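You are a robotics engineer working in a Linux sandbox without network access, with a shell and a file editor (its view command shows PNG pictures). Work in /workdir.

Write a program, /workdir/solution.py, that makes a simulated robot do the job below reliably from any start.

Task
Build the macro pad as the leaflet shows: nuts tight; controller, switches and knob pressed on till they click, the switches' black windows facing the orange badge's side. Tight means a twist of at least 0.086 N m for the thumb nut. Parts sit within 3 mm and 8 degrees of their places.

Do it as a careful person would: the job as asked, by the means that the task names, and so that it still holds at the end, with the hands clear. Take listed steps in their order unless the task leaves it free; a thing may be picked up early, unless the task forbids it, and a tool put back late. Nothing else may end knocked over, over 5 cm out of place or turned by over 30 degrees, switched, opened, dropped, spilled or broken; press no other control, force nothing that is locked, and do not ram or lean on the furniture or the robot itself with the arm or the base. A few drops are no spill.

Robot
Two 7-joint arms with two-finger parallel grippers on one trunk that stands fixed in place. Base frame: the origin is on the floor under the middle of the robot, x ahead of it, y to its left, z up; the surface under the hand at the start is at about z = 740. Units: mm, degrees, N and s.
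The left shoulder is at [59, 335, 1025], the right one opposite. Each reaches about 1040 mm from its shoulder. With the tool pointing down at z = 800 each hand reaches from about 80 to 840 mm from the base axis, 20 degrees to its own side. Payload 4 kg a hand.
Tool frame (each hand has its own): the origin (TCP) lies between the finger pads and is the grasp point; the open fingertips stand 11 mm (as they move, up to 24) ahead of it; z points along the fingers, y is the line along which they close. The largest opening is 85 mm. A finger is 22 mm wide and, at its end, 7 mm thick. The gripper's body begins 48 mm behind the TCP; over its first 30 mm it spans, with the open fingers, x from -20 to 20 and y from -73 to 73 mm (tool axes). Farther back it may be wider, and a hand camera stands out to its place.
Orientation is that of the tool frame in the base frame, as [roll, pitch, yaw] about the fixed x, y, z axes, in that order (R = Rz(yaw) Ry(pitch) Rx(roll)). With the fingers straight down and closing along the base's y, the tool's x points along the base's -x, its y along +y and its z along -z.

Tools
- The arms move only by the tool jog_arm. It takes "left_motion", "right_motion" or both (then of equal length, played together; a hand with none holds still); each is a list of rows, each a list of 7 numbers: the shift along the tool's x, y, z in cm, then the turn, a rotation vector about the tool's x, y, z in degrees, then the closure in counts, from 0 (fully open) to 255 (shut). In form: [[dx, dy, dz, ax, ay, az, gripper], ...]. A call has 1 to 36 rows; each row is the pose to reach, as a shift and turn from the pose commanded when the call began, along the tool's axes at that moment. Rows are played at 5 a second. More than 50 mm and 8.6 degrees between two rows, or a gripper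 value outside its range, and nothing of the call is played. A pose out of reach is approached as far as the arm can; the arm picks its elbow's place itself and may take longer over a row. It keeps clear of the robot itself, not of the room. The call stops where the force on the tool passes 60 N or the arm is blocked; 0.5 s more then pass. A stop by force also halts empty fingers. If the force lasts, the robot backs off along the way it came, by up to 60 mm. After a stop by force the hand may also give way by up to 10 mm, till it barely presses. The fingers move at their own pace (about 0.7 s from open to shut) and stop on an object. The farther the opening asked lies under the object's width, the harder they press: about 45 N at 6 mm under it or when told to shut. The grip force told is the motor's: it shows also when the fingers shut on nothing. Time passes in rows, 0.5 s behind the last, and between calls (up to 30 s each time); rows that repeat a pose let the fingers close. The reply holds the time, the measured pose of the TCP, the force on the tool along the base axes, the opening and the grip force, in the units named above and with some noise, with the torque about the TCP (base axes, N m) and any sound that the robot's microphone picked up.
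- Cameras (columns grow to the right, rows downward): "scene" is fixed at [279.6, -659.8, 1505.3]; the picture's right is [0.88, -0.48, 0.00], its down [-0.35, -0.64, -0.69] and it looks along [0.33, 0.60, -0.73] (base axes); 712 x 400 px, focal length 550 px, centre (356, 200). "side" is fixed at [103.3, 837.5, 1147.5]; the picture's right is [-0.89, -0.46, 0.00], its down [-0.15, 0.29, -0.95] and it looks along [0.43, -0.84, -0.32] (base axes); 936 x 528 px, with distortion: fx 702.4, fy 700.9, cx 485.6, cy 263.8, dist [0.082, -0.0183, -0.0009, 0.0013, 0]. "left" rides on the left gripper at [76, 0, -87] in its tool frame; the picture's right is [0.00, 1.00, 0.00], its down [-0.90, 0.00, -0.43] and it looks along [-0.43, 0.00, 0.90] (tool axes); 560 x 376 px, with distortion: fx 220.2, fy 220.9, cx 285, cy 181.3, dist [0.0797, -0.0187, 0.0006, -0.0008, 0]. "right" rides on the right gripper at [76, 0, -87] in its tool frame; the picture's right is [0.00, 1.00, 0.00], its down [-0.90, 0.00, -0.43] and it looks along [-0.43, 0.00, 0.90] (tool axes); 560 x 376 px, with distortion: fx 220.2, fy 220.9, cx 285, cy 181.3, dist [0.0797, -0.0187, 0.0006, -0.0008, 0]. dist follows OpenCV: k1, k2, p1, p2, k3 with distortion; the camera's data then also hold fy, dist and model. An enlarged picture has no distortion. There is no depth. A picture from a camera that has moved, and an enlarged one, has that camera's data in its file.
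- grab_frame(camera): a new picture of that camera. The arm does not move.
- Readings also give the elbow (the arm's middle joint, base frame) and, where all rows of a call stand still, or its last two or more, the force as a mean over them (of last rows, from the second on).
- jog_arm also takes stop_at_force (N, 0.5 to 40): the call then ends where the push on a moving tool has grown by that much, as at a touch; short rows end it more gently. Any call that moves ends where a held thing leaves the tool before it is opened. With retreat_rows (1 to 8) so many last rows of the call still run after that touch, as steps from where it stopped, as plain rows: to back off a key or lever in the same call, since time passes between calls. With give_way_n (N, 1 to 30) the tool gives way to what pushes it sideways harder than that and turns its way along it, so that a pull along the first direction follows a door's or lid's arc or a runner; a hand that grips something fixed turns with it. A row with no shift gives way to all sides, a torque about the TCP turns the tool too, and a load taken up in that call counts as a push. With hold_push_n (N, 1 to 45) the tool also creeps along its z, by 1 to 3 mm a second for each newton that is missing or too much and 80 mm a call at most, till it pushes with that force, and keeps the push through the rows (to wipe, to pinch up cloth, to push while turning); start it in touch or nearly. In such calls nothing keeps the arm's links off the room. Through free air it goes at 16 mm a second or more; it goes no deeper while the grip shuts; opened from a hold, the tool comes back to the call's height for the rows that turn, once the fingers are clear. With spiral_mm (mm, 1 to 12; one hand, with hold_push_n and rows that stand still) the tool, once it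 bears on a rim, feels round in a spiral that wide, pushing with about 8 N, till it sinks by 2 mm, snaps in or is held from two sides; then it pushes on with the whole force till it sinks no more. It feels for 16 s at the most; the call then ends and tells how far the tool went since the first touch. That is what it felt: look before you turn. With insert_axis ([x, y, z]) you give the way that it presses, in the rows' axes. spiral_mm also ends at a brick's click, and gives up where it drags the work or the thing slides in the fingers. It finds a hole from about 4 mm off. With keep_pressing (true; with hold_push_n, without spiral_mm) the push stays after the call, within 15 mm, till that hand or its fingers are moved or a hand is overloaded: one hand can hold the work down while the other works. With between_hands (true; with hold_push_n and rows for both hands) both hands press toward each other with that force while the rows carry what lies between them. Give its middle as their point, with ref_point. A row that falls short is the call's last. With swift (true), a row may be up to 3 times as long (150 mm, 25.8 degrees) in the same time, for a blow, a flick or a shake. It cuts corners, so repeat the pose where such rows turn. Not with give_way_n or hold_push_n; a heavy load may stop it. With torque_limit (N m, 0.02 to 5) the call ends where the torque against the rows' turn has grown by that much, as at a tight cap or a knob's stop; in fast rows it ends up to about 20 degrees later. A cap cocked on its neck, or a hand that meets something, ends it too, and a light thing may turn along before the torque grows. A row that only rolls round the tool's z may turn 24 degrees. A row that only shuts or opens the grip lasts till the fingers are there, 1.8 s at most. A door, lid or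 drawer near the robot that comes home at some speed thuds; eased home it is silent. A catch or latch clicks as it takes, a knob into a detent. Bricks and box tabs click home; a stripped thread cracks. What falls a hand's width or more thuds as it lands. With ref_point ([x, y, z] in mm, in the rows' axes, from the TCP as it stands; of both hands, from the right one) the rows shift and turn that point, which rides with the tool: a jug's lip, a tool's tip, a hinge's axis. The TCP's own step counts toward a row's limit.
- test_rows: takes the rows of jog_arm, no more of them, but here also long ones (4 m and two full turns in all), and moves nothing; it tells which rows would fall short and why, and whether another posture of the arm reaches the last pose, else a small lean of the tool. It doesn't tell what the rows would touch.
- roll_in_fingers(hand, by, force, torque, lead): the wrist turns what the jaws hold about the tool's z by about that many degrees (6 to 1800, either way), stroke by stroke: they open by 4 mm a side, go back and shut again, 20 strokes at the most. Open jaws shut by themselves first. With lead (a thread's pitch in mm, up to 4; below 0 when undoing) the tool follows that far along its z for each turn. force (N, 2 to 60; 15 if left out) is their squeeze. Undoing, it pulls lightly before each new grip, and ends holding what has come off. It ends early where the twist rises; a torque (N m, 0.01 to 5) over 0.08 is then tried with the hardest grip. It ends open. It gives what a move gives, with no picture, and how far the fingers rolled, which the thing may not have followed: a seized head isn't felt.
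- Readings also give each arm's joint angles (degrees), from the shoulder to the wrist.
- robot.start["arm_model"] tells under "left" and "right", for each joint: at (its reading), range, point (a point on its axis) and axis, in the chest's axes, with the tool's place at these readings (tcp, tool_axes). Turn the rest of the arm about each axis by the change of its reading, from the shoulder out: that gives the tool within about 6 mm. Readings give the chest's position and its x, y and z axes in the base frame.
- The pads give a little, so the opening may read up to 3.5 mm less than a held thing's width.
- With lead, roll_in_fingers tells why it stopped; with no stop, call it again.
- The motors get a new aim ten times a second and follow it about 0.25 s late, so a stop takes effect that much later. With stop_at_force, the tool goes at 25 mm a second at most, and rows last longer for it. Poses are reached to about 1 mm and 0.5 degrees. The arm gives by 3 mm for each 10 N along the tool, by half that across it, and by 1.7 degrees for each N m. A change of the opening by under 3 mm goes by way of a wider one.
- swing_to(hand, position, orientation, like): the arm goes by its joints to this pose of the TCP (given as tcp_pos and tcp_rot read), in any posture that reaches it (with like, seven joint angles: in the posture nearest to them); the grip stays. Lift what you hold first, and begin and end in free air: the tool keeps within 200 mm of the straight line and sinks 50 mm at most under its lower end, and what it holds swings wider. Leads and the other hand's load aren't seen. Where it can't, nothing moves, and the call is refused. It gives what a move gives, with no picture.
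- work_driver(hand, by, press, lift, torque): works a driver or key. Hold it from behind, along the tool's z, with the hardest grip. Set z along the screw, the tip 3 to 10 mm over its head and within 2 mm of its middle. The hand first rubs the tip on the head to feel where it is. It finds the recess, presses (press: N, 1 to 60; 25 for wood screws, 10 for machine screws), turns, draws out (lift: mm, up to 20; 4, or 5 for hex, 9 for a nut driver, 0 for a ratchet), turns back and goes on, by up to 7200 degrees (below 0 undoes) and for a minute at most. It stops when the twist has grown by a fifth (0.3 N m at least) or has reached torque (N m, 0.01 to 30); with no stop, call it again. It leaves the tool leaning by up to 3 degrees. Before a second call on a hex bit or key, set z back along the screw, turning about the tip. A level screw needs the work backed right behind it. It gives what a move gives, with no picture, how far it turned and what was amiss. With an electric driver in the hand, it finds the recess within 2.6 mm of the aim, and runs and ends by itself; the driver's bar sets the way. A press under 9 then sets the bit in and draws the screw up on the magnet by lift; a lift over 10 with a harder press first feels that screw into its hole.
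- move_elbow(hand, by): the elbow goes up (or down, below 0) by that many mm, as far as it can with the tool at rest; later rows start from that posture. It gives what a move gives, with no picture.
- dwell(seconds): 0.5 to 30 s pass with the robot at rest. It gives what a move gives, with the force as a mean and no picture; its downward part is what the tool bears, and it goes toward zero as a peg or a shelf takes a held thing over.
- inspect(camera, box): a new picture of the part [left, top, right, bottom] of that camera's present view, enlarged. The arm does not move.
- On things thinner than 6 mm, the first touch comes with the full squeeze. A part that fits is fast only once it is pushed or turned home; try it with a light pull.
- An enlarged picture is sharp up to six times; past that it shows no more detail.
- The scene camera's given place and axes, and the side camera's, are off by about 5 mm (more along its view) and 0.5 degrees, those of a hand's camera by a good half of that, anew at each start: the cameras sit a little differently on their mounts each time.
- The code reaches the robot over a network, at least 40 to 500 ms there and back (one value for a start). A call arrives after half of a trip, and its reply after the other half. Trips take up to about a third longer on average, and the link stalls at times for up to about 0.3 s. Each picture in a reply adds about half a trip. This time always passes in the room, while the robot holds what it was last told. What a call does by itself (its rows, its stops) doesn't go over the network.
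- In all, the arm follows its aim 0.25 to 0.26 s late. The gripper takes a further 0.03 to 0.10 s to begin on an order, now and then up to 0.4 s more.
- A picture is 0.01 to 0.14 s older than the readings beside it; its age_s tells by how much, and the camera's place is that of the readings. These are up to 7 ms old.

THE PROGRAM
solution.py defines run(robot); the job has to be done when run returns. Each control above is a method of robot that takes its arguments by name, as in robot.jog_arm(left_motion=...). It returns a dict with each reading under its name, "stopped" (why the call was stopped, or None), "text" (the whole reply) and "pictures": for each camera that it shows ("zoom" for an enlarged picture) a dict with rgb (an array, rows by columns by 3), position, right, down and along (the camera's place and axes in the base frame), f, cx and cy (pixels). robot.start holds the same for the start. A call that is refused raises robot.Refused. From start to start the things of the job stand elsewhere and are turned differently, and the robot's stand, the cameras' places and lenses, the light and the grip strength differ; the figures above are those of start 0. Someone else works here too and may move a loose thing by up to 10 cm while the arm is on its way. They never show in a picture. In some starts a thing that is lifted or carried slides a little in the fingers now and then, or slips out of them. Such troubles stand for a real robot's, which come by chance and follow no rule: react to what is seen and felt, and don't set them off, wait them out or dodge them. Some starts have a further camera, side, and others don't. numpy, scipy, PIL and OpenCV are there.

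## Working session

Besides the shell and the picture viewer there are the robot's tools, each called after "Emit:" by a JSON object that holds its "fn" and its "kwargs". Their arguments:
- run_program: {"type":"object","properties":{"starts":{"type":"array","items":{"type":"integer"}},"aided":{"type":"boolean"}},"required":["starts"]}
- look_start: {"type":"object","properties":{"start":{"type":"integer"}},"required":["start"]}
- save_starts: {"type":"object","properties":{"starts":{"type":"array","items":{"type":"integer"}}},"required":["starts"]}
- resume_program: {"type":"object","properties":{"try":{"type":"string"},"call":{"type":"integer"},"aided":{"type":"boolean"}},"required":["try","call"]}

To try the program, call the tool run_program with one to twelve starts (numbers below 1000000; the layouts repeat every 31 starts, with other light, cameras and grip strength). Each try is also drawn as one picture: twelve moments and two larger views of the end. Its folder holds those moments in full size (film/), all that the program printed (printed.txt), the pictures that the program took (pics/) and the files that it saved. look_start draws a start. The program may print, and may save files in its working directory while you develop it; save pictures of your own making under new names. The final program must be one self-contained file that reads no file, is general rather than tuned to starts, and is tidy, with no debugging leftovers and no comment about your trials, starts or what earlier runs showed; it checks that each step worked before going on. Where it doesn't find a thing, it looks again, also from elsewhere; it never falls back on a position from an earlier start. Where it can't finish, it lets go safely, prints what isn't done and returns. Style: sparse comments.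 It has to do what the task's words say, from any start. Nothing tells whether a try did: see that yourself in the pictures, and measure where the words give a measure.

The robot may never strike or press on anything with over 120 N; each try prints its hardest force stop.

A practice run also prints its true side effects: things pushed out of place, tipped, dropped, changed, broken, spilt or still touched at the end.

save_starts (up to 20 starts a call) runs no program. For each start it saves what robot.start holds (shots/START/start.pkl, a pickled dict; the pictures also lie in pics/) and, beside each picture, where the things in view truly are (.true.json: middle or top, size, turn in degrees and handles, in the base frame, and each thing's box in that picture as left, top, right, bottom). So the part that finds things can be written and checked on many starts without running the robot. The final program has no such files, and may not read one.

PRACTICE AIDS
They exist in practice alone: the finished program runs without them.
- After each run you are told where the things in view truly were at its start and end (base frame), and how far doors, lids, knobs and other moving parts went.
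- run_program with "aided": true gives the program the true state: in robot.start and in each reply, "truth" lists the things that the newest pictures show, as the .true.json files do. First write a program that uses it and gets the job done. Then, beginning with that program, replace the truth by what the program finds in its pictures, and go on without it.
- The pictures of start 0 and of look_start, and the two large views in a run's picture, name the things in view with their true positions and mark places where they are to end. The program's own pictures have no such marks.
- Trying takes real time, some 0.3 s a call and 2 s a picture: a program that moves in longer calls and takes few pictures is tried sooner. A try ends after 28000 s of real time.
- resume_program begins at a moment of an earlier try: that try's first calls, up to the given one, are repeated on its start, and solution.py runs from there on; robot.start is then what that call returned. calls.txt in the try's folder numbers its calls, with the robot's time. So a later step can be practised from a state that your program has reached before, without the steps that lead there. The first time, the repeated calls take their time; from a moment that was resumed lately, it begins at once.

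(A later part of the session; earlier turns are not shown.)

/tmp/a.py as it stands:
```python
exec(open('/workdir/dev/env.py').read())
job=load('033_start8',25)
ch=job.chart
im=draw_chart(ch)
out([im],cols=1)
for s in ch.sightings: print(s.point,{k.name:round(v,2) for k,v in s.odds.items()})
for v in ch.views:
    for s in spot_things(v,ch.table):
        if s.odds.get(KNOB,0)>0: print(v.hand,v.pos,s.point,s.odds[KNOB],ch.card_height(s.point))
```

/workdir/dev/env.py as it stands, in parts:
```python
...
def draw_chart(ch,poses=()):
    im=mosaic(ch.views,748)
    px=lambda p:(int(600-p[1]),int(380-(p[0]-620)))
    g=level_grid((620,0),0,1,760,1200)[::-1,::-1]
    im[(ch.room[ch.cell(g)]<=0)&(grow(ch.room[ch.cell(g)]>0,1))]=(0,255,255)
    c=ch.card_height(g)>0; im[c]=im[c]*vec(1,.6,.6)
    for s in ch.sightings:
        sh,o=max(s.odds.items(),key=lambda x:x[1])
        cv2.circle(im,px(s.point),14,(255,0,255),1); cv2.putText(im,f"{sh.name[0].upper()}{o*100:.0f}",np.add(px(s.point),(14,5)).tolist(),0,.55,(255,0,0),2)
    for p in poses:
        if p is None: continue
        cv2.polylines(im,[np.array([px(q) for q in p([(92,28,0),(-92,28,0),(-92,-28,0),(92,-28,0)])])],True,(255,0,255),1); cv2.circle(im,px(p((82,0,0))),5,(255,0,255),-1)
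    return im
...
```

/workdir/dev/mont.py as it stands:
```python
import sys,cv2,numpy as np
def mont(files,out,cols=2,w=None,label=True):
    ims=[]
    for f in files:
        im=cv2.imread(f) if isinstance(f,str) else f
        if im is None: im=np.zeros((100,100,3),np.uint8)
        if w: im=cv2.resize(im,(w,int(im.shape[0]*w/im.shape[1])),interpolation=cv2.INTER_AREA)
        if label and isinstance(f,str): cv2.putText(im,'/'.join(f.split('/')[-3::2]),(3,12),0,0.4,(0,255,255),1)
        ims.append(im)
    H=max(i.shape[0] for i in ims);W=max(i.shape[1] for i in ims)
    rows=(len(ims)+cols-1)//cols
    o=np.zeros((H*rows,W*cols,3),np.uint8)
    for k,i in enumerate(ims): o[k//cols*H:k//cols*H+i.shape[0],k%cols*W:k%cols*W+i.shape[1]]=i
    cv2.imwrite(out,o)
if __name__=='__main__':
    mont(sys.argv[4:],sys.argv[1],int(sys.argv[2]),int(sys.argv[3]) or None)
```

View /workdir/dev/m1.png

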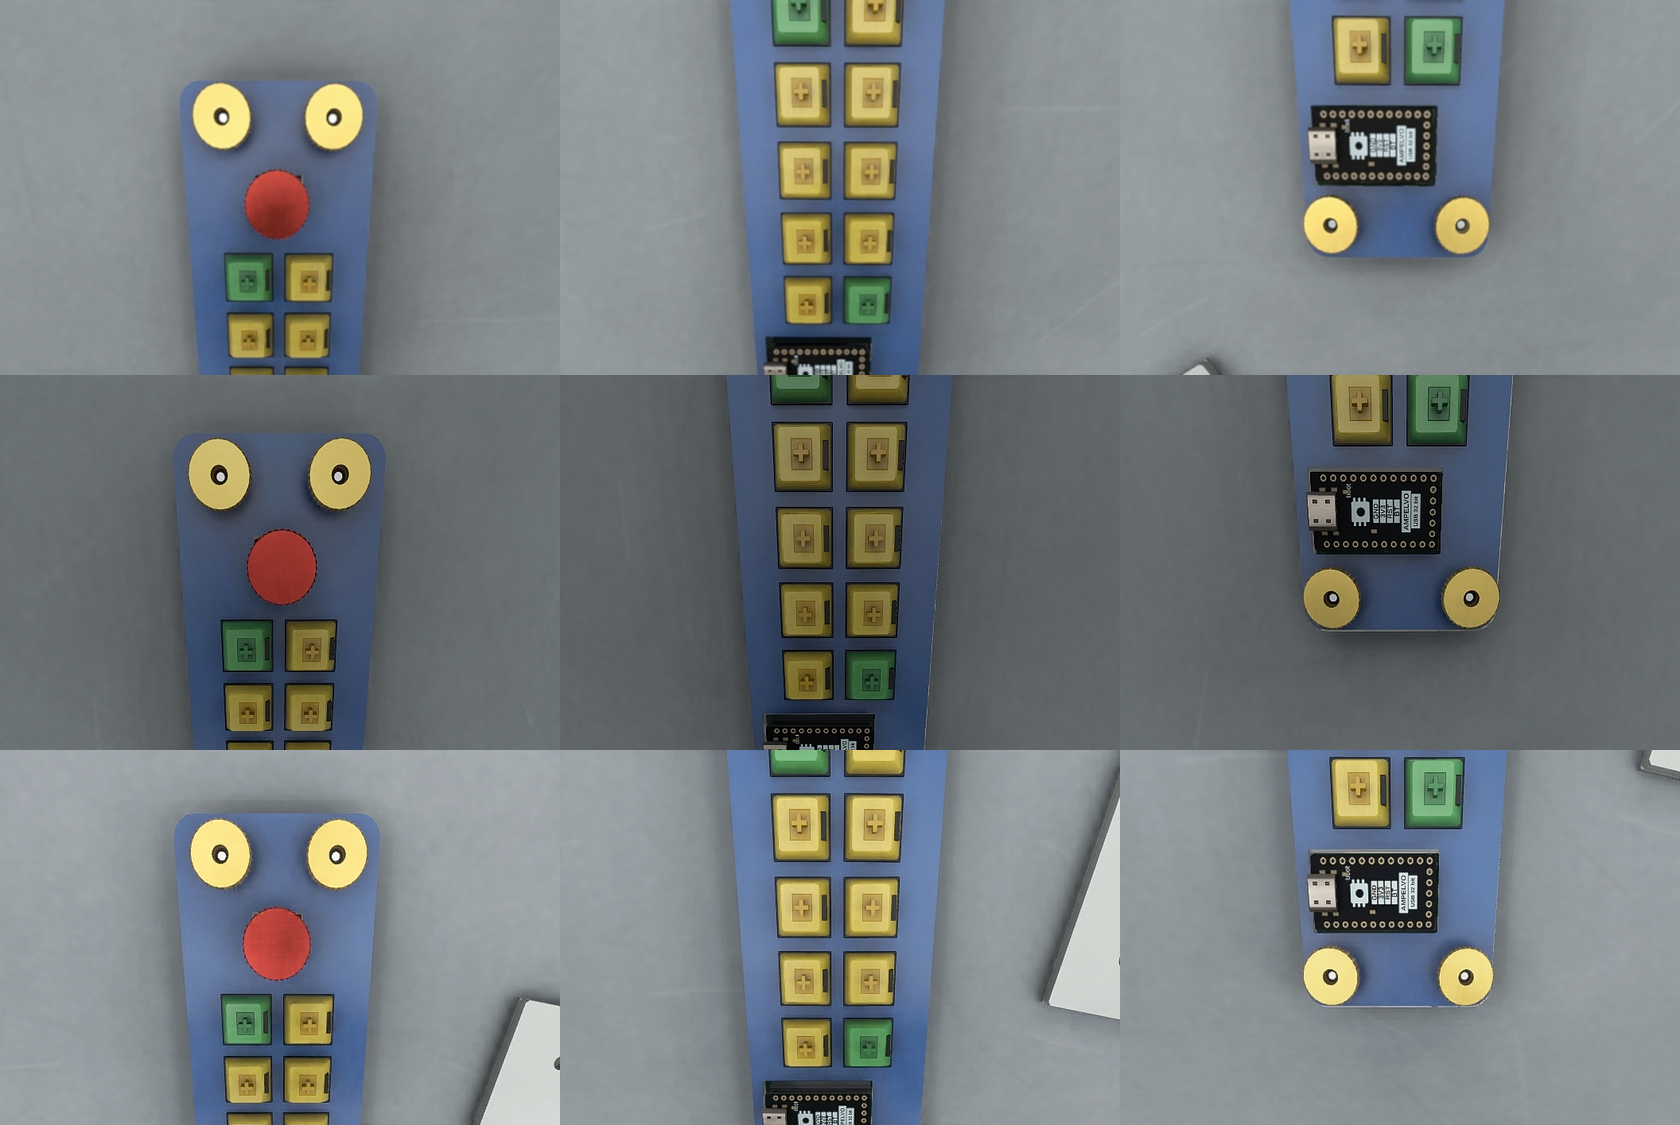

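```bash
cd /workdir && sed -i 's/sh,o=max(s.odds.items(),key=lambda x:x\[1\])/sh,o=max(s.odds.items(),key=lambda x:x[1],default=(NUT,0))/' dev/env.py && python3 /tmp/a.py
```

```text
[ 583.34 -344.84  749.7 ] {'thumb nut': 0.07, 'yellow switch': np.float64(0.0), 'green switch': np.float64(0.0)}
[ 513.01 -477.82  749.7 ] {'controller': 0.1, 'yellow switch': 0.2, 'green switch': 0.2}
[ 769.99 -263.01  749.7 ] {'controller': 0.1, 'yellow switch': 0.23, 'green switch': 0.23}
[506.48  32.16 767.3 ] {}
[433.61  15.7  767.3 ] {'yellow switch': np.float64(0.2)}
right [ 614.76 -109.34 1014.43] [ 770.11 -253.36  749.7 ] 1.0 -2336.7974146553065
right [ 614.76 -109.34 1014.43] [ 894.71 -238.63  749.7 ] 0.33389473684210524 111.55786787634595
right [ 614.76 -109.34 1014.43] [910.09  33.14 749.7 ] 0.7549473684210526 140.76854774731208
left [ 613.55  107.99 1008.14] [911.19  -8.97 749.7 ] 0.7650526315789474 142.87003708986052
right [ 612.96 -340.21 1014.12] [ 769.81 -250.37  749.7 ] 1.0 -125.76563040117918
right [ 612.96 -340.21 1014.12] [ 893.32 -204.17  749.7 ] 0.32042105263157894 108.9097915306537
```

View /workdir/dev/m1.png

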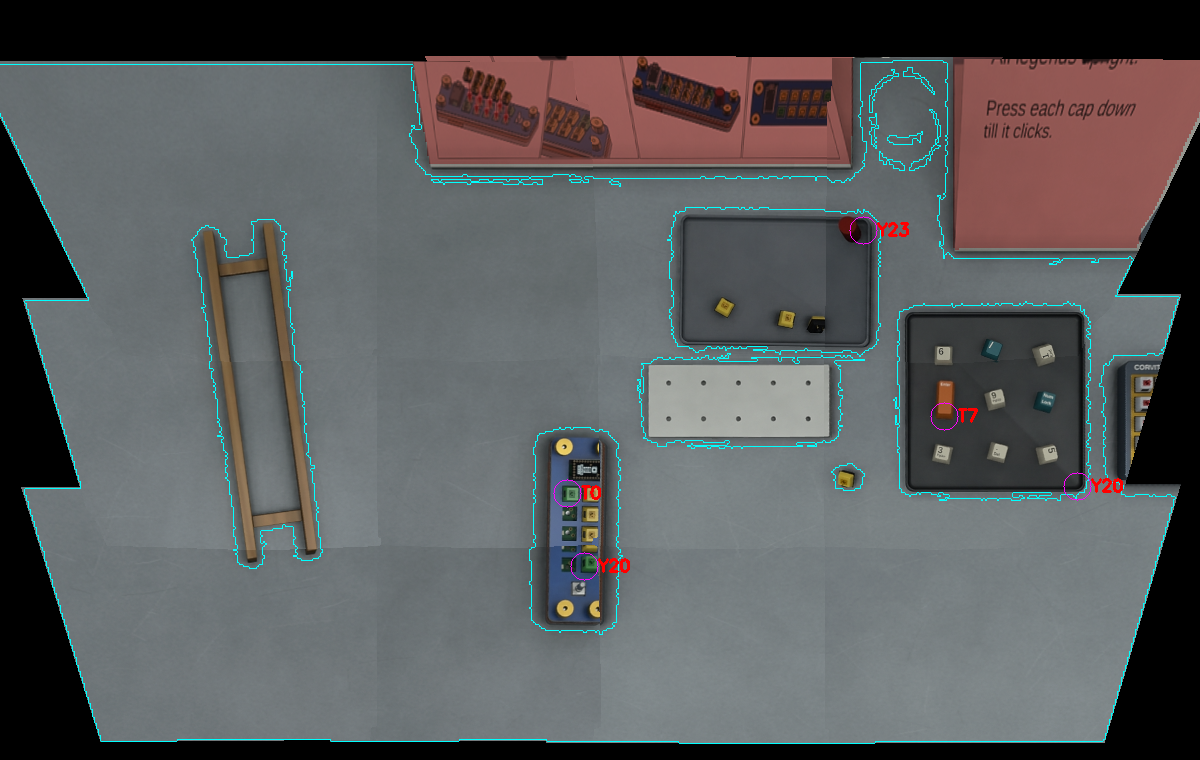

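```bash
cd /workdir && for s in 14 6 8 15; do echo == $s; grep -E "twist|nut top|STEP 1[0-4]" runs/033_start$s/printed.txt | cut -c1-110; done; sed -n 128,165p runs/033_start15/printed.txt | cut -c1-200
```

```text
== 14
[196 292s] STEP 10 thumb nut 1 call 196
[229 418s] twist 0.03 
[235 425s] nut top 0.2
[235 425s] STEP 11 thumb nut 2 call 235
[269 557s] twist 0.05 
[275 564s] nut top 0.3
[275 564s] STEP 12 thumb nut 3 call 275
[321 712s] twist 0.02 
[327 719s] nut top 0.4
[327 719s] STEP 13 thumb nut 4 call 327
[360 833s] twist 0.04 
[366 840s] nut top 0.4
[366 840s] STEP 14 controller call 366
== 6
[176 275s] STEP 10 thumb nut 1 call 176
[211 404s] twist 0.02 
[217 414s] nut top 0.4
[217 414s] STEP 11 thumb nut 2 call 217
[250 537s] twist 0.07 
[256 547s] nut top 0.2
[256 547s] STEP 12 thumb nut 3 call 256
[291 690s] twist 0.04 
[297 699s] nut top 0.3
[297 699s] STEP 13 thumb nut 4 call 297
[332 833s] twist -0.02 
[338 841s] nut top 0.4
[338 841s] STEP 14 controller call 338
== 8
[184 262s] STEP 10 thumb nut 1 call 184
[252 441s] twist 0.07 
[258 449s] nut top 0.5
[258 449s] STEP 11 thumb nut 2 call 258
[293 575s] twist 0.03 
[299 583s] nut top 0.5
[299 583s] STEP 12 thumb nut 3 call 299
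[334 717s] twist 0.08 
[340 724s] nut top 0.6
[340 724s] STEP 13 thumb nut 4 call 340
[383 874s] twist 0.05 
[389 881s] nut top 0.4
[389 881s] STEP 14 controller call 389
== 15
[263 381s] STEP 10 thumb nut 1 call 263
[305 529s] twist 0.05 
[311 537s] nut top 0.2
[311 537s] STEP 11 thumb nut 2 call 311
[342 654s] twist 0.03 
[348 661s] nut top 0.3
[348 661s] STEP 12 thumb nut 3 call 348
[381 790s] twist 0.0 
[387 798s] nut top 0.3
[387 798s] STEP 13 thumb nut 4 call 387
[422 928s] nut top 0.2
[462 986s] twist 0.07 
[468 994s] nut top 0.2
[468 994s] STEP 14 controller call 468
[387 798s] STEP 13 thumb nut 4 call 387
[391 806s] examined [ 750.04 -356.3   749.9 ] [(np.float64(0.93), 'thumb nut')] <[ 749.91 -356.56  739.72] tilt 0.2 yaw -1.7> views 100
[391 806s] grip right final cost 0.0 3.64 lean 0.0 at [0.  0.  5.5] crowd 0.0
[396 817s] took False 0.53 opening 15.6 force 24.2 off [ 0.64  0.23 -0.73]
[399 820s] held [0.82 0.26 0.08] tilt 3.7 score 0.86 agree 0.97 view 102
[400 820s] slot thumb nut 4 <[ 1.52 -1.13  0.  ] tilt 0.0 yaw 0.3> 0.89 view 103
[400 820s] marks [-0.25  0.09 -0.  ] 0.86
[404 826s] nut at 3 True [ 0.34 -0.41  4.07]
[406 837s] stroke [562.9 -85.3 789.3] [-2.6 -1.7  1.5] 16.2 25.5 0 None
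[407 848s] stroke [563.1 -85.8 789.2] [ 1.5 -2.7  0.2] 15.7 24.5 0 None
[408 859s] stroke [562.3 -85.7 788.3] [-0.7 -1.7  0. ] 15.7 25.0 0 None
[409 870s] stroke [563.2 -86.6 789.7] [ 0.4 -0.9  0.2] 15.8 26.1 0 None
[410 880s] stroke [564.1 -85.6 790.4] [-2.1  0.2  1.2] 15.3 26.6 0 None
[411 891s] stroke [564.  -85.9 789.2] [ 0.5 -1.9  0.1] 16.2 24.7 0 None
[412 902s] stroke [561.9 -85.7 788.3] [-0.3  2.4 -1.8] 16.2 24.6 0 None
[413 912s] stroke [562.  -86.6 791.3] [ 0.3 -0.5  0.4] 15.6 27.3 -130 stopped in row 29 (right hand): the torque grew by the amount asked; the commanded pose is now the measured one
[422 928s] nut top 0.2
thumb nut 4: the thumb nut 4 did not come tight
[422 928s] TROUBLE the thumb nut 4 did not come tight
[448 960s] pad <[1.66 0.45 0.12] tilt 0.0 yaw -0.3> 0.86
[448 960s] stray [81.73 15.21 27.6 ] {'thumb nut': np.float64(6.18)}
[448 960s] stray [101.18  -9.9   10.  ] {'controller': 0.1, 'yellow switch': 0.47, 'green switch': 0.22}
[452 966s] examined [563.72 -86.71 767.5 ] [(np.float64(0.81), 'thumb nut')] <[563.27 -85.97 761.15] tilt 3.7 yaw -63.3> views 119
[456 977s] stroke [563.8 -86.  791. ] [-0.6  0.6 -0.1] 16.0 26.6 5 stopped in row 2 (right hand): the torque grew by the amount asked; the commanded pose is now the measured one
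[461 985s] tightened 27.2 [564.5 -86.  788.5] [ 1.3 -0.4 -0.4] 16.2 12 stopped in row 8 (right hand): the torque grew by the amount asked; the commanded pose is now the measured one
[462 986s] twist 0.07 
[468 994s] nut top 0.2
[468 994s] STEP 14 controller call 468
[472 999s] examined [438.92  84.24 749.9 ] [(np.float64(0.97), 'controller')] <[438.01  84.32 739.59] tilt 0.1 yaw -109.6> views 121
[472 999s] grip right final cost 0.0 1.83 lean 0.0 at [ 0.  -6.7  3.2] crowd 0.0
[475 1005s] took False 0.5 opening 17.8 force 24.2 off [ 0.3   0.81 -0.8 ]
[478 1008s] held [0.56 0.29 0.1 ] tilt 0.63 score 0.96 agree 0.78 view 123
[479 1008s] slot controller <[-0.07 -0.79  0.01] tilt 0.0 yaw -0.4> 0.85 view 124
[479 1008s] marks [ 0.09 -0.15 -0.  ] 0.98
[486 1017s]    SOUND heard: snap | stopped in row 7 (right hand): the force on the tool changed by as much as was asked; the commanded pose now lies on the row's line, as far along as the tool got
[486 1017s] pressed 8 [ 0.14  0.31 -0.35] [-0.4  0.3  1. ]
[488 1019s] STEP 15 green switch 1 call 488
[492 1024s] examined [ 446.49 -245.05  749.9 ] [(np.float64(0.93), 'green switch')] <[ 446.49 -244.99  747.54] tilt 0.1 yaw 141.0> views 125
```

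```bash
cd /workdir && cat src/a_core.py
```

```text
"""Builds the macro pad: four plates, four thumb nuts, controller, ten switches and the knob."""
import math
from collections import namedtuple
from functools import partial
from itertools import product

import cv2
import numpy as np
from scipy.optimize import least_squares
from scipy.spatial import ConvexHull
from scipy.spatial.transform import Rotation

EX, EY, EZ = np.eye(3)
CAM_AT = np.array([76.0, 0.0, -87.0])
CAM_AXES = np.array([[0, 1, 0], [-0.90225, 0, -0.43121], [-0.43121, 0, 0.90225]])
TOOL_DOWN = np.diag([-1.0, 1.0, -1.0])
UPPER_ARM, FOREARM, WRIST = 421.0, 314.5, 309.5
REACH = 726.0
EASY_POSTURE = [-15, 25, -20, 110, 10, 50, 150]


class Setback(Exception):
    """A step did not work out and may be tried again."""


# ---------------------------------------------------------------- geometry

def vec(*v):
    return np.array(v, float)


def norm(v):
    return float(np.linalg.norm(v))


def unit(v):
    return np.asarray(v, float) / (np.linalg.norm(v, axis=-1, keepdims=True) + 1e-12)


def turn(v):
    return cv2.Rodrigues(np.radians(np.asarray(v, float)))[0]


def rotvec(R):
    return Rotation.from_matrix(R).as_rotvec(degrees=True)


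def rz(deg):
    return turn([0, 0, deg])


def wrap(deg, period=360.0):
    return (deg + period / 2) % period - period / 2


def angle(a, b):
    return math.degrees(math.atan2(norm(np.cross(a, b)), float(np.dot(a, b))))


def swing(a, b):
    """The shortest turn that takes direction a to b."""
    axis = np.cross(a, b)
    if norm(axis) < 1e-9:
        axis = np.cross(a, EX if abs(a[0]) < 0.9 else EY)
    return turn(unit(axis) * angle(a, b))


def bearing(v):
    return math.degrees(math.atan2(v[1], v[0]))


class Pose:
    def __init__(self, p, R=None):
        self.p = np.array(p, float)
        self.R = np.eye(3) if R is None else np.array(R, float)

    def __matmul__(self, other):
        return Pose(self.p + self.R @ other.p, self.R @ other.R)

    def __call__(self, points):
        return np.asarray(points, float) @ self.R.T + self.p

    def inv(self):
        return Pose(-self.R.T @ self.p, self.R.T)

    def moved(self, d):
        return Pose(self.p + d, self.R)

    def raised(self, dz):
        return self.moved(EZ * dz)

    def at_height(self, z):
        return self.raised(z - self.p[2])

    @property
    def tilt(self):
        return angle(self.R[:, 2], EZ)

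    @property
    def yaw(self):
        return bearing((swing(self.R[:, 2], EZ) @ self.R)[:, 0])

    def level(self):
        return Pose(self.p, rz(self.yaw))


def flipped(pose):
    return Pose(pose.p, pose.R @ rz(180))


def lean_of(tool):
    return angle(tool.R[:, 2], -EZ)


def tool_down(yaw, lean=0.0):
    """Fingers down, the camera's side facing away from yaw; lean swings the fingers toward yaw."""
    return rz(yaw) @ TOOL_DOWN @ turn([0, -lean, 0])


def split_tool(R):
    """A tool orientation as a yaw about the vertical and a lean (rotation vector) after it."""
    lean = swing(-EZ, R[:, 2])
    return bearing(-(lean.T @ R)[:, 0]), rotvec(lean)


def tip_ahead(opening):
    return float(np.interp(opening, [10, 18, 28, 46, 56, 65, 75, 85], [24.1, 24.0, 23.5, 21.6, 19.8, 17.7, 14.6, 10.8]))


# ---------------------------------------------------------------- cameras

class View:
    """A picture with the place of its camera."""

    def __init__(self, picture, arm=None):
        self.rgb = np.ascontiguousarray(picture["rgb"])
        self.f = vec(picture["f"], picture.get("fy") or picture["f"])
        self.c = vec(picture["cx"], picture["cy"])
        self.dist = picture.get("dist")
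        self.size = vec(*self.rgb.shape[1::-1])
        self.cache = {}
        self.tool = None
        if arm is None:
            self.pos = np.array(picture["position"], float)
            self.axes = np.array([picture[k] for k in ("right", "down", "along")], float)
        else:
            self.tool, self.opening, self.hand = arm.pose, arm.opening, arm.name
            self.mount(arm.mount)
            self.balance(arm.white)

    def balance(self, gains):
        self.rgb = np.clip(self.rgb * gains + 0.5, 0, 255).astype(np.uint8)

    def mount(self, error, slip=np.zeros(6)):
        R = turn(slip[3:]) @ self.tool.R
        self.pos = self.tool.p + slip[:3] + R @ (CAM_AT + error[:3])
        self.axes = CAM_AXES @ (R @ turn(error[3:])).T

    def project(self, points):
        d = (np.asarray(points, float) - self.pos) @ self.axes.T
        xy = d[..., :2] / np.maximum(d[..., 2:], 1e-3)
        if self.dist is not None:
            r = np.minimum((xy ** 2).sum(-1, keepdims=True), 3.0)
            xy = xy * (1 + r * (self.dist[0] + r * self.dist[1]))
        return self.c + self.f * xy

    def rays(self, uv):
        seen = xy = (np.asarray(uv, float) - self.c) / self.f
        for _ in range(0 if self.dist is None else 8):
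            r = (xy ** 2).sum(-1, keepdims=True)
            xy = seen / (1 + r * (self.dist[0] + r * self.dist[1]))
        return xy @ self.axes[:2] + self.axes[2]

    def on_level(self, uv, z):
        d = self.rays(uv)
        return self.pos + d * ((z - self.pos[2]) / d[..., 2:])

    def margin(self, uv):
        return np.minimum(uv, self.size - 1 - uv).min(-1)

    def sample(self, points, image=None):
        """The picture at a grid of points, and how far inside the picture each lies."""
        uv = self.project(points).astype(np.float32)
        image = self.rgb if image is None else image
        return cv2.remap(image, uv[..., 0], uv[..., 1], cv2.INTER_LINEAR, borderMode=cv2.BORDER_REPLICATE), self.margin(uv)


def level_grid(centre, z, step, rows, cols=None):
    x = (np.arange(rows) - (rows - 1) / 2) * step + centre[0]
    y = (np.arange(cols or rows) - ((cols or rows) - 1) / 2) * step + centre[1]
    X, Y = np.meshgrid(x, y, indexing="ij")
    return np.stack([X, Y, np.full_like(X, z)], -1)


def blur(image, sigma):
    return cv2.GaussianBlur(image, (0, 0), sigma)


def disc(radius):
    return cv2.getStructuringElement(cv2.MORPH_ELLIPSE, (2 * radius + 1, 2 * radius + 1))


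def grow(mask, radius):
    return cv2.dilate(mask.astype(np.uint8), disc(radius)) > 0


def shrink(mask, radius):
    return cv2.erode(mask.astype(np.uint8), disc(radius)) > 0


# ---------------------------------------------------------------- arms

class Link:
    """The connection to the robot, with its newest readings and the count of parts heard to click home."""

    def __init__(self, robot):
        self.robot = robot
        self.last = robot.start
        self.clicks = 0

    def do(self, control, **args):
        try:
            reply = getattr(self.robot, control)(**args)
        except self.robot.Refused as refusal:
            raise Setback(f"{control} was refused: {refusal}") from None
        if "left_tcp_pos" in reply:
            self.last = reply
        heard = " ".join(line for line in reply["text"].splitlines() if line.startswith("heard"))
        self.clicks += heard.count("snap") - heard.count("pop")
        return reply


class Arm:
    def __init__(self, link, name):
        self.link, self.name = link, name
        self.side = 1 if name == "left" else -1
        start = link.robot.start
        self.shoulder = vec(*start["chest position"]) + vec(59, 335 * self.side, 0)
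        self.lens = start["pictures"][name]
        self.mount, self.white = np.zeros(6), np.ones(3)
        self.grip = self.opening
        self.aim, self.doubt = self.pose, 0.1
        self.load = self.held = None

    def read(self, what):
        return self.link.last[f"{self.name}_{what}"]

    @property
    def pose(self):
        return Pose(self.read("tcp_pos"), Rotation.from_euler("xyz", self.read("tcp_rot"), degrees=True).as_matrix())

    @property
    def opening(self):
        return float(self.read("opening"))

    @property
    def force(self):
        return vec(*self.link.last.get(f"{self.name}_mean force", self.read("ft_force")))

    def limbs(self, pose):
        """The directions of the upper arm and of the forearm in the tool's axes, with the elbow up."""
        to_wrist = pose.p - pose.R[:, 2] * WRIST - self.shoulder
        d = norm(to_wrist)
        along = to_wrist / d
        near = (UPPER_ARM ** 2 - FOREARM ** 2 + d * d) / (2 * d)
        elbow = along * near + unit(EZ - along * along[2]) * math.sqrt(max(UPPER_ARM ** 2 - near ** 2, 0))
        return unit([elbow, to_wrist - elbow]) @ pose.R

    def twist(self, pose):
        """How far the wrist is wound at this pose."""
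        middle = 175 - self.read("joint angles")[6] if pose is self.aim else 158
        return middle + wrap(self.side * bearing(-self.limbs(pose)[1]) - middle)

    def reaches(self, pose, spare=0.0):
        wrist = pose.p - pose.R[:, 2] * WRIST
        if not 260 < norm(wrist - self.shoulder) < REACH - spare or wrist[0] < 215 or self.side * wrist[1] < -285:
            return False
        slack, (upper, fore) = 0.4 * lean_of(pose), self.limbs(pose)
        inward = unit(fore * (upper @ fore) - upper)[2]
        return slack - 3 <= self.twist(pose) <= 315 - slack and 20 < angle(fore, EZ) < 110 and inward > 0.2

    def path(self, a, b, step=45.0, spin=8.0):
        """Poses from a to b that turn the way the wrist's travel allows."""
        (yaw_a, lean_a), (yaw_b, lean_b) = split_tool(a.R), split_tool(b.R)

        def between(by, n):
            return [Pose(a.p + (b.p - a.p) * t, turn(lean_a + (lean_b - lean_a) * t) @ rz(yaw_a + by * t) @ TOOL_DOWN)
                    for t in np.arange(1, n + 1) / n]

        by, leaning = wrap(yaw_b - yaw_a), norm(lean_b - lean_a)
        if abs(by) > 20 or norm(b.p - a.p) > 80:
            twists = [self.twist(q) for q in [a] + between(by, 8)]
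            by += self.side * 360 * round((twists[-1] - twists[0] - wrap(np.diff(twists)).sum()) / 360)
        return between(by, max(1, math.ceil(norm(b.p - a.p) / step), math.ceil(math.hypot(abs(by) + leaning / 2, leaning) / spin)))

    def rows(self, poses, grips):
        back = self.aim.inv()
        return [[*map(float, (back @ q).p / 10), *map(float, rotvec((back @ q).R)), float(np.clip(255 - 3 * g, 0, 255))]
                for q, g in zip(poses, grips)]

    def play(self, poses, grip=None, **options):
        """Plays poses in as many calls as needed and returns the last reply."""
        grips = list(np.broadcast_to(self.grip if grip is None else grip, len(poses)))
        while True:
            n = 1
            while n < min(36, len(poses)) and norm(rotvec(self.aim.R.T @ poses[n].R)) < 165:
                n += 1
            reply = self.link.do("jog_arm", **{f"{self.name}_motion": self.rows(poses[:n], grips[:n])}, **options)
            self.grip = float(grips[n - 1])
            reply["short"] = "short by" in reply["text"] or "out of reach" in reply["text"]
            reply["twisted"] = "the torque grew" in reply["text"]
            if reply["stopped"] or reply["short"]:
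                self.resync(poses[:n] if "on the row's line" in reply["text"] else None)
                if self.load and "left the tool" in reply["text"]:
                    raise Setback(f"the {self.load.name} slipped out of the fingers")
                return reply
            self.aim = poses[n - 1]
            poses, grips = poses[n:], grips[n:]
            if not poses:
                return reply

    def resync(self, line=None):
        now = self.pose
        if line is not None and norm(line[-1].p - self.aim.p) > 0.1 and norm(rotvec(line[-1].R.T @ self.aim.R)) < 0.5:
            along = unit(line[-1].p - self.aim.p)
            self.aim = self.aim.moved(along * np.dot(now.p - self.aim.p, along))
            self.doubt += 0.05
        else:
            self.aim, self.doubt = now, 0.5

    def learn(self, distance):
        """In free air the tool scatters round its aim, the more after a long move; this shows where the aim is."""
        now = self.pose
        self.doubt += 0.004 + (distance / 1200) ** 2
        gain = self.doubt / (self.doubt + 0.45 + min(distance / 40, 3))
        self.doubt *= 1 - gain
        self.aim = Pose(self.aim.p + gain * (now.p - self.aim.p), turn(max(gain, 0.06) * rotvec(now.R @ self.aim.R.T)) @ self.aim.R)

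    def move(self, *goals, grip=None, rest=0, step=45.0):
        poses, begin = [], self.aim.p
        for goal in goals:
            poses += self.path(poses[-1] if poses else self.aim, goal, step)
        reply = self.play(poses + poses[-1:] * rest, grip)
        if reply["stopped"] or (reply["short"] and norm(self.pose.p - goals[-1].p) > 6):
            raise Setback(f"the {self.name} hand did not get there: {reply['stopped'] or 'out of reach'}")
        self.learn(norm(self.aim.p - begin))

    def settle(self, goal, within=0.4, tries=4, free=EZ):
        """Nudges the tool until it stands close to the goal, except along the free direction."""
        for _ in range(tries):
            off = goal.p - self.pose.p
            off -= free * (off @ free)
            if norm(off) <= within:
                return
            self.play([Pose(self.aim.p + 0.7 * off, goal.R)] * 2)

    def feel(self, goal, force, step=3.0):
        """Moves straight toward the goal and tells whether it met something on the way."""
        return bool(self.play(self.path(self.aim, goal, step), stop_at_force=force)["stopped"])

    def set_grip(self, opening, rows=2):
        self.play([self.aim] * rows, opening)

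    def holds(self):
        return self.opening > max(self.grip + 0.4, 2.5) and self.read("grip_force") > 2

    def tangled(self):
        joints = self.read("joint angles")
        return min(joints[1], joints[5]) < -5 or max(abs(joints[0]), abs(joints[2]), abs(joints[4])) > 120

    def swing_to(self, pose):
        """Goes there by the joints, ending in their usual posture."""
        turned = Rotation.from_matrix(pose.R).as_euler("xyz", degrees=True)
        self.link.do("swing_to", hand=self.name, position=pose.p.tolist(), orientation=turned.tolist(), like=EASY_POSTURE)
        self.resync()

    def look(self, point=None, zoom=1.0):
        if zoom <= 1:
            return View(self.link.do("grab_frame", camera=self.name)["pictures"][self.name], self)
        whole = View(self.lens, self)
        half = whole.size / 2 / zoom
        uv = np.clip(whole.c * vec(1, 0) if point is None else whole.project(point), half, whole.size - half)
        box = [int(round(x)) for x in (*(uv - half), *(uv + half))]
        return View(self.link.do("inspect", camera=self.name, box=box)["pictures"]["zoom"], self)


# ---------------------------------------------------------------- calibration on the table's grain

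def grain(view, grid):
    grey, inside = view.sample(grid, view.rgb.astype(np.float32).mean(2))
    fine = blur(grey, 1.3) / (blur(grey, 7) + 1) - 1
    fine -= blur(fine, 7)
    busy = grow((np.abs(fine) > 0.035) | (inside < 3), 6)
    return np.where(busy, 0, fine).astype(np.float32), busy


def grain_matches(a, b, grid, reach, half=22):
    """Pixel pairs that show the same spots of the table in two pictures."""
    (fine_a, busy_a), (fine_b, busy_b) = a[1], b[1]
    pairs, pad, step = [], half + reach, grid[1, 0, 0] - grid[0, 0, 0]
    for i in range(pad, grid.shape[0] - pad, 2 * half):
        for j in range(pad, grid.shape[1] - pad, 2 * half):
            patch = np.s_[i - half:i + half + 1, j - half:j + half + 1]
            if busy_a[patch].mean() > 0.1 or busy_b[patch].mean() > 0.1:
                continue
            score = cv2.matchTemplate(fine_b[i - pad:i + pad + 1, j - pad:j + pad + 1], fine_a[patch], cv2.TM_CCOEFF_NORMED)
            r, c = np.unravel_index(score.argmax(), score.shape)
            if score[r, c] < 0.55 or not (0 < r < 2 * reach and 0 < c < 2 * reach):
                continue
            dr, dc = (0.5 * (s[0] - s[2]) / (s[0] - 2 * s[1] + s[2]) for s in (score[r - 1:r + 2, c], score[r, c - 1:c + 2]))
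            shift = vec(r + dr - reach, c + dc - reach, 0) * step
            pairs.append([a[0].project(grid[i, j]), b[0].project(grid[i, j] + shift)])
    return np.array(pairs).reshape(-1, 2, 2)


def solve_mount(views, spot, table):
    """The hand camera's error of place and direction, or None where the pictures don't tell it."""
    grid = level_grid(spot, table, 0.4, 480)
    x = np.zeros(6 + 6 * len(views))
    spread = np.r_[[3.0] * 3, [0.4] * 3, np.tile([0.13] * 3 + [0.04] * 3, len(views))]

    def place(x):
        for k, view in enumerate(views):
            view.mount(x[:6], x[6 + 6 * k:12 + 6 * k])

    for reach in (34, 6):
        place(x)
        flat = [(view, grain(view, grid)) for view in views]
        links = [(a, b, grain_matches(flat[a], flat[b], grid, reach))
                 for a in range(len(views)) for b in range(a + 1, min(a + 4, len(views)))]
        links = [link for link in links if len(link[2]) >= 4]
        if len({k for link in links for k in link[:2]}) < len(views) - 1:
            return None

        def gaps(x):
            place(x)
            return np.concatenate([(views[a].on_level(uv[:, 0], table) - views[b].on_level(uv[:, 1], table))[:, :2].ravel()
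                                   for a, b, uv in links])

        for scale in (1.5, 0.15) if reach > 10 else (0.12,):
            x = least_squares(lambda x: np.r_[np.arcsinh(gaps(x) / scale) * scale / 0.12, x / spread], x, x_scale=spread, max_nfev=15).x
    good = np.median(np.abs(gaps(x))) < 0.15
    return x[:6] if good else None
```

```bash
cd /workdir; cat src/c_parts.py
```

```text
# ---------------------------------------------------------------- the kit, in the frame of the steel base

STUDS = [(-82, 19), (-82, -19), (82, 15), (82, -15)]
STUD_TOP = 28.0
NUT_TWIST = 0.11
RACK = 12.0
DECK = 21.6
KEYS = [((col - 2) * 19.05, row * 9.525) for row in (1, -1) for col in range(5)]
GREEN_KEYS = [KEYS[5], KEYS[4]]
WINDOWS = [(-61, 6.8, 21.4, 36.4), (61, 0, 14.6, 14.6)]
POSTS = [(*stud, 2, 2, STUD_TOP) for stud in STUDS] + [(61, 0, 3, 3, 34.8), (-61.1, 5.8, 9, 15, 25.1)]
STUD_TIPS = spots(STUDS, STUD_TOP, 1.08)
SOCKETS = spots([(-61.1 + x, 5.8 + 2.54 * (k - 5.5)) for x in (-7.62, 7.62) for k in range(12)], 25.1, 0.5, 4)

LEDS = [(*p, 1.6, *n, BY_LIGHT, 0) for x, y in KEYS for p, n in border(x, y - 5.08, 2.05, 1.2, 0.45)]

BOARD_MARKS = Flat([(x, y, z + 15, *rest) for x, y, z, *rest in LEDS] + SOCKETS)

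BASE = Sheet("steel base", None, 0.0, 9.5, BY_ANY, prints=STUD_TIPS, bevel=0.6)
PLATES = [
    Sheet("bottom frame", "orange", 10.0, 5.0, BY_COLOUR, [(0, 0, 142, 40)], STUDS,
          handles=[(vec(x, 0, -1.0), 90, 21.0, 5.0) for x in (-81.5, 81.5)]),
    Sheet("circuit board", "board", 15.0, 1.6, BY_COLOUR, (), STUDS, spots(STUDS, 1.6, 4.1) + LEDS,
          handles=[(vec(-61.1, 5.8, 3.5), 90, 17.8, 10.1)]),
    Sheet("spacer frame", None, 16.6, 3.5, BY_LIGHT, [(0, 0, 96, 39)] + WINDOWS, STUDS,
          handles=[(vec(-81.85, 5, -1.8), 90, 20.3, 3.5)]),
    Sheet("switch plate", "blue", 20.1, 1.5, BY_COLOUR, [(x, y, 14.4, 14.4) for x, y in KEYS] + WINDOWS, STUDS,
          handles=[(vec(-81.85, 5, -3.5), 90, 20.3, 1.5)]),
]

# For mounting: where the fingertips go, the turn of their closing line, the width there, how far under it they aim, the
# part's top, the height above its seat at which it hovers, and that at which a stop means a miss. For moving it about:
# its waist, the widths there, and how far from upright it will be once let go at each tilt.
Hold = namedtuple("Hold", "tips closing width squeeze top hover rim waist spans tumble")
BLOCK_TUMBLE = (0, 15, 30, 45, 80, 100, 135, 180), (0, 4, 20, 50, 36, 36, 70, 80)
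SWITCH_TUMBLE = (2, 9, 18, 25, 31, 42, 66, 74, 87, 104, 114, 130, 180), (0, 35, 35, 8, 8, 55, 55, 44, 55, 36, 36, 66, 80)


def switch_shape(colour):
    """The origin is under the flange; the window is on the -y side. A hard squeeze would shoot the tapered top out."""
    return Shape(
        f"{colour} switch", colour, 4, Hold((0, 0, 2.8), 0, 11.5, 2.4, 6.2, 9.0, 2.8, (0, 0, 0.4), (15.4, 15.4), SWITCH_TUMBLE),
        (box(7.8, 7.8, (0, 0.8)), DARK),
        (tapered((7.3, 7.3, 0.8), (5.8, 4.9, 6.2), cut=0.6), PAINT),
        (tapered((6.95, 6.95, 0), (6.95, 6.95, -2.1), (6.1, 6.1, -5.2), cut=0.3), DARK),
        (drum((1.95, -5.2), (1.95, -7.0), (1.2, -8.25), sides=8), DARK),
        (box(2.9, (-6.5, -5.0), (1.8, 5.2)), DARK),
        (tapered((2.0, 2.0, 6.2), (2.0, 2.0, 9.8), cut=1.35), PAINT),
        recess=((0, -1, 0.44), *([(x, z / 3 - 6.9, z) for x in xs for z in (2.6, 3.5, 4.4)] for xs in ((0, -1, 1, -2, 2), (-4.4, 4.4)))))


YELLOW, GREEN = switch_shape("yellow"), switch_shape("green")
NUT = Shape(
    "thumb nut", "brass", 360, Hold((0, 0, 5.5), 0, 15.6, 10, 10.5, 9.0, 5.0, (0, 0, 7.5), (15.6, 15.6), BLOCK_TUMBLE),
    (drum((7.9, 3.0), (7.9, 10.5)), PAINT), (drum((4.8, 0), (4.8, 3.0)), PAINT),
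    dot(7.9, 10.5, FACE), dot(2.15, 10.53, PIT), dot(4.8, 0, FACE), dot(2.15, -0.03, PIT))
KNOB = Shape(
    "knob", "red", 360, Hold((0, 0, 7.0), 0, 17.7, 10, 16.0, 12.5, 7.0, (0, 0, 9.0), (17.7, 17.7), BLOCK_TUMBLE),
    (drum((8.8, 0), (8.8, 15.3), (8.55, 16.0)), PAINT), dot(3.1, 0, PIT),
    recess=(-EZ, drum((2.9, 0), (1.5, 0)), drum((6.3, 0))))
CONTROLLER = Shape(
    "controller", None, 1, Hold((0, -6.7, 3.2), 90, 18.1, 10, 7.8, 6.5, 2.9, (0, 0, 7.0), (18.1, 33.5), BLOCK_TUMBLE),
    (box(9, 16.5, (6.2, 7.8)), DARK),
    *[(box((s * 6.35, s * 8.9), (-16.1, 14.3), (3.9, 6.2)), DARK) for s in (-1, 1)],
    *[(box((s * 7.2, s * 8.05), (-15.2, 13.6), (0, 3.9)), HIDDEN) for s in (-1, 1)],
    (box(4.45, (10, 17.4), (7.8, 11)), HIDDEN),
    *[(box(half, span, (7.8, 7.84)), BRIGHT) for half, span in ((2.4, (1.6, 6.4)), (2.8, (-6.3, 0.8)), (4.8, (-9.1, -6.8)), (4, (-11.6, -9.1)))])
SHAPES = [NUT, CONTROLLER, GREEN, YELLOW, KNOB]

# A place on the pad for a part, with the marks that show where exactly it is.
Slot = namedtuple("Slot", "name shape pose marks")
SLOTS = [Slot(f"thumb nut {k + 1}", NUT, Pose((*STUDS[n], DECK)), Flat(spots([STUDS[n]], STUD_TOP, 1.08))) for k, n in enumerate((0, 3, 1, 2))]
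SLOTS.append(Slot("controller", CONTROLLER, Pose((-61.2, 6.7, 21.5)), Flat(SOCKETS)))
SLOTS += [Slot(f"green switch {k + 1}", GREEN, Pose((*key, DECK)), None) for k, key in enumerate(GREEN_KEYS)]
SLOTS += [Slot(f"yellow switch {k + 1}", YELLOW, Pose((*key, DECK)), None) for k, key in enumerate(key for key in KEYS if key not in GREEN_KEYS)]
SLOTS.append(Slot("knob", KNOB, Pose((61, 0, 25.2)), Flat(spots([(61, 0)], 34.8, 1.6))))
```

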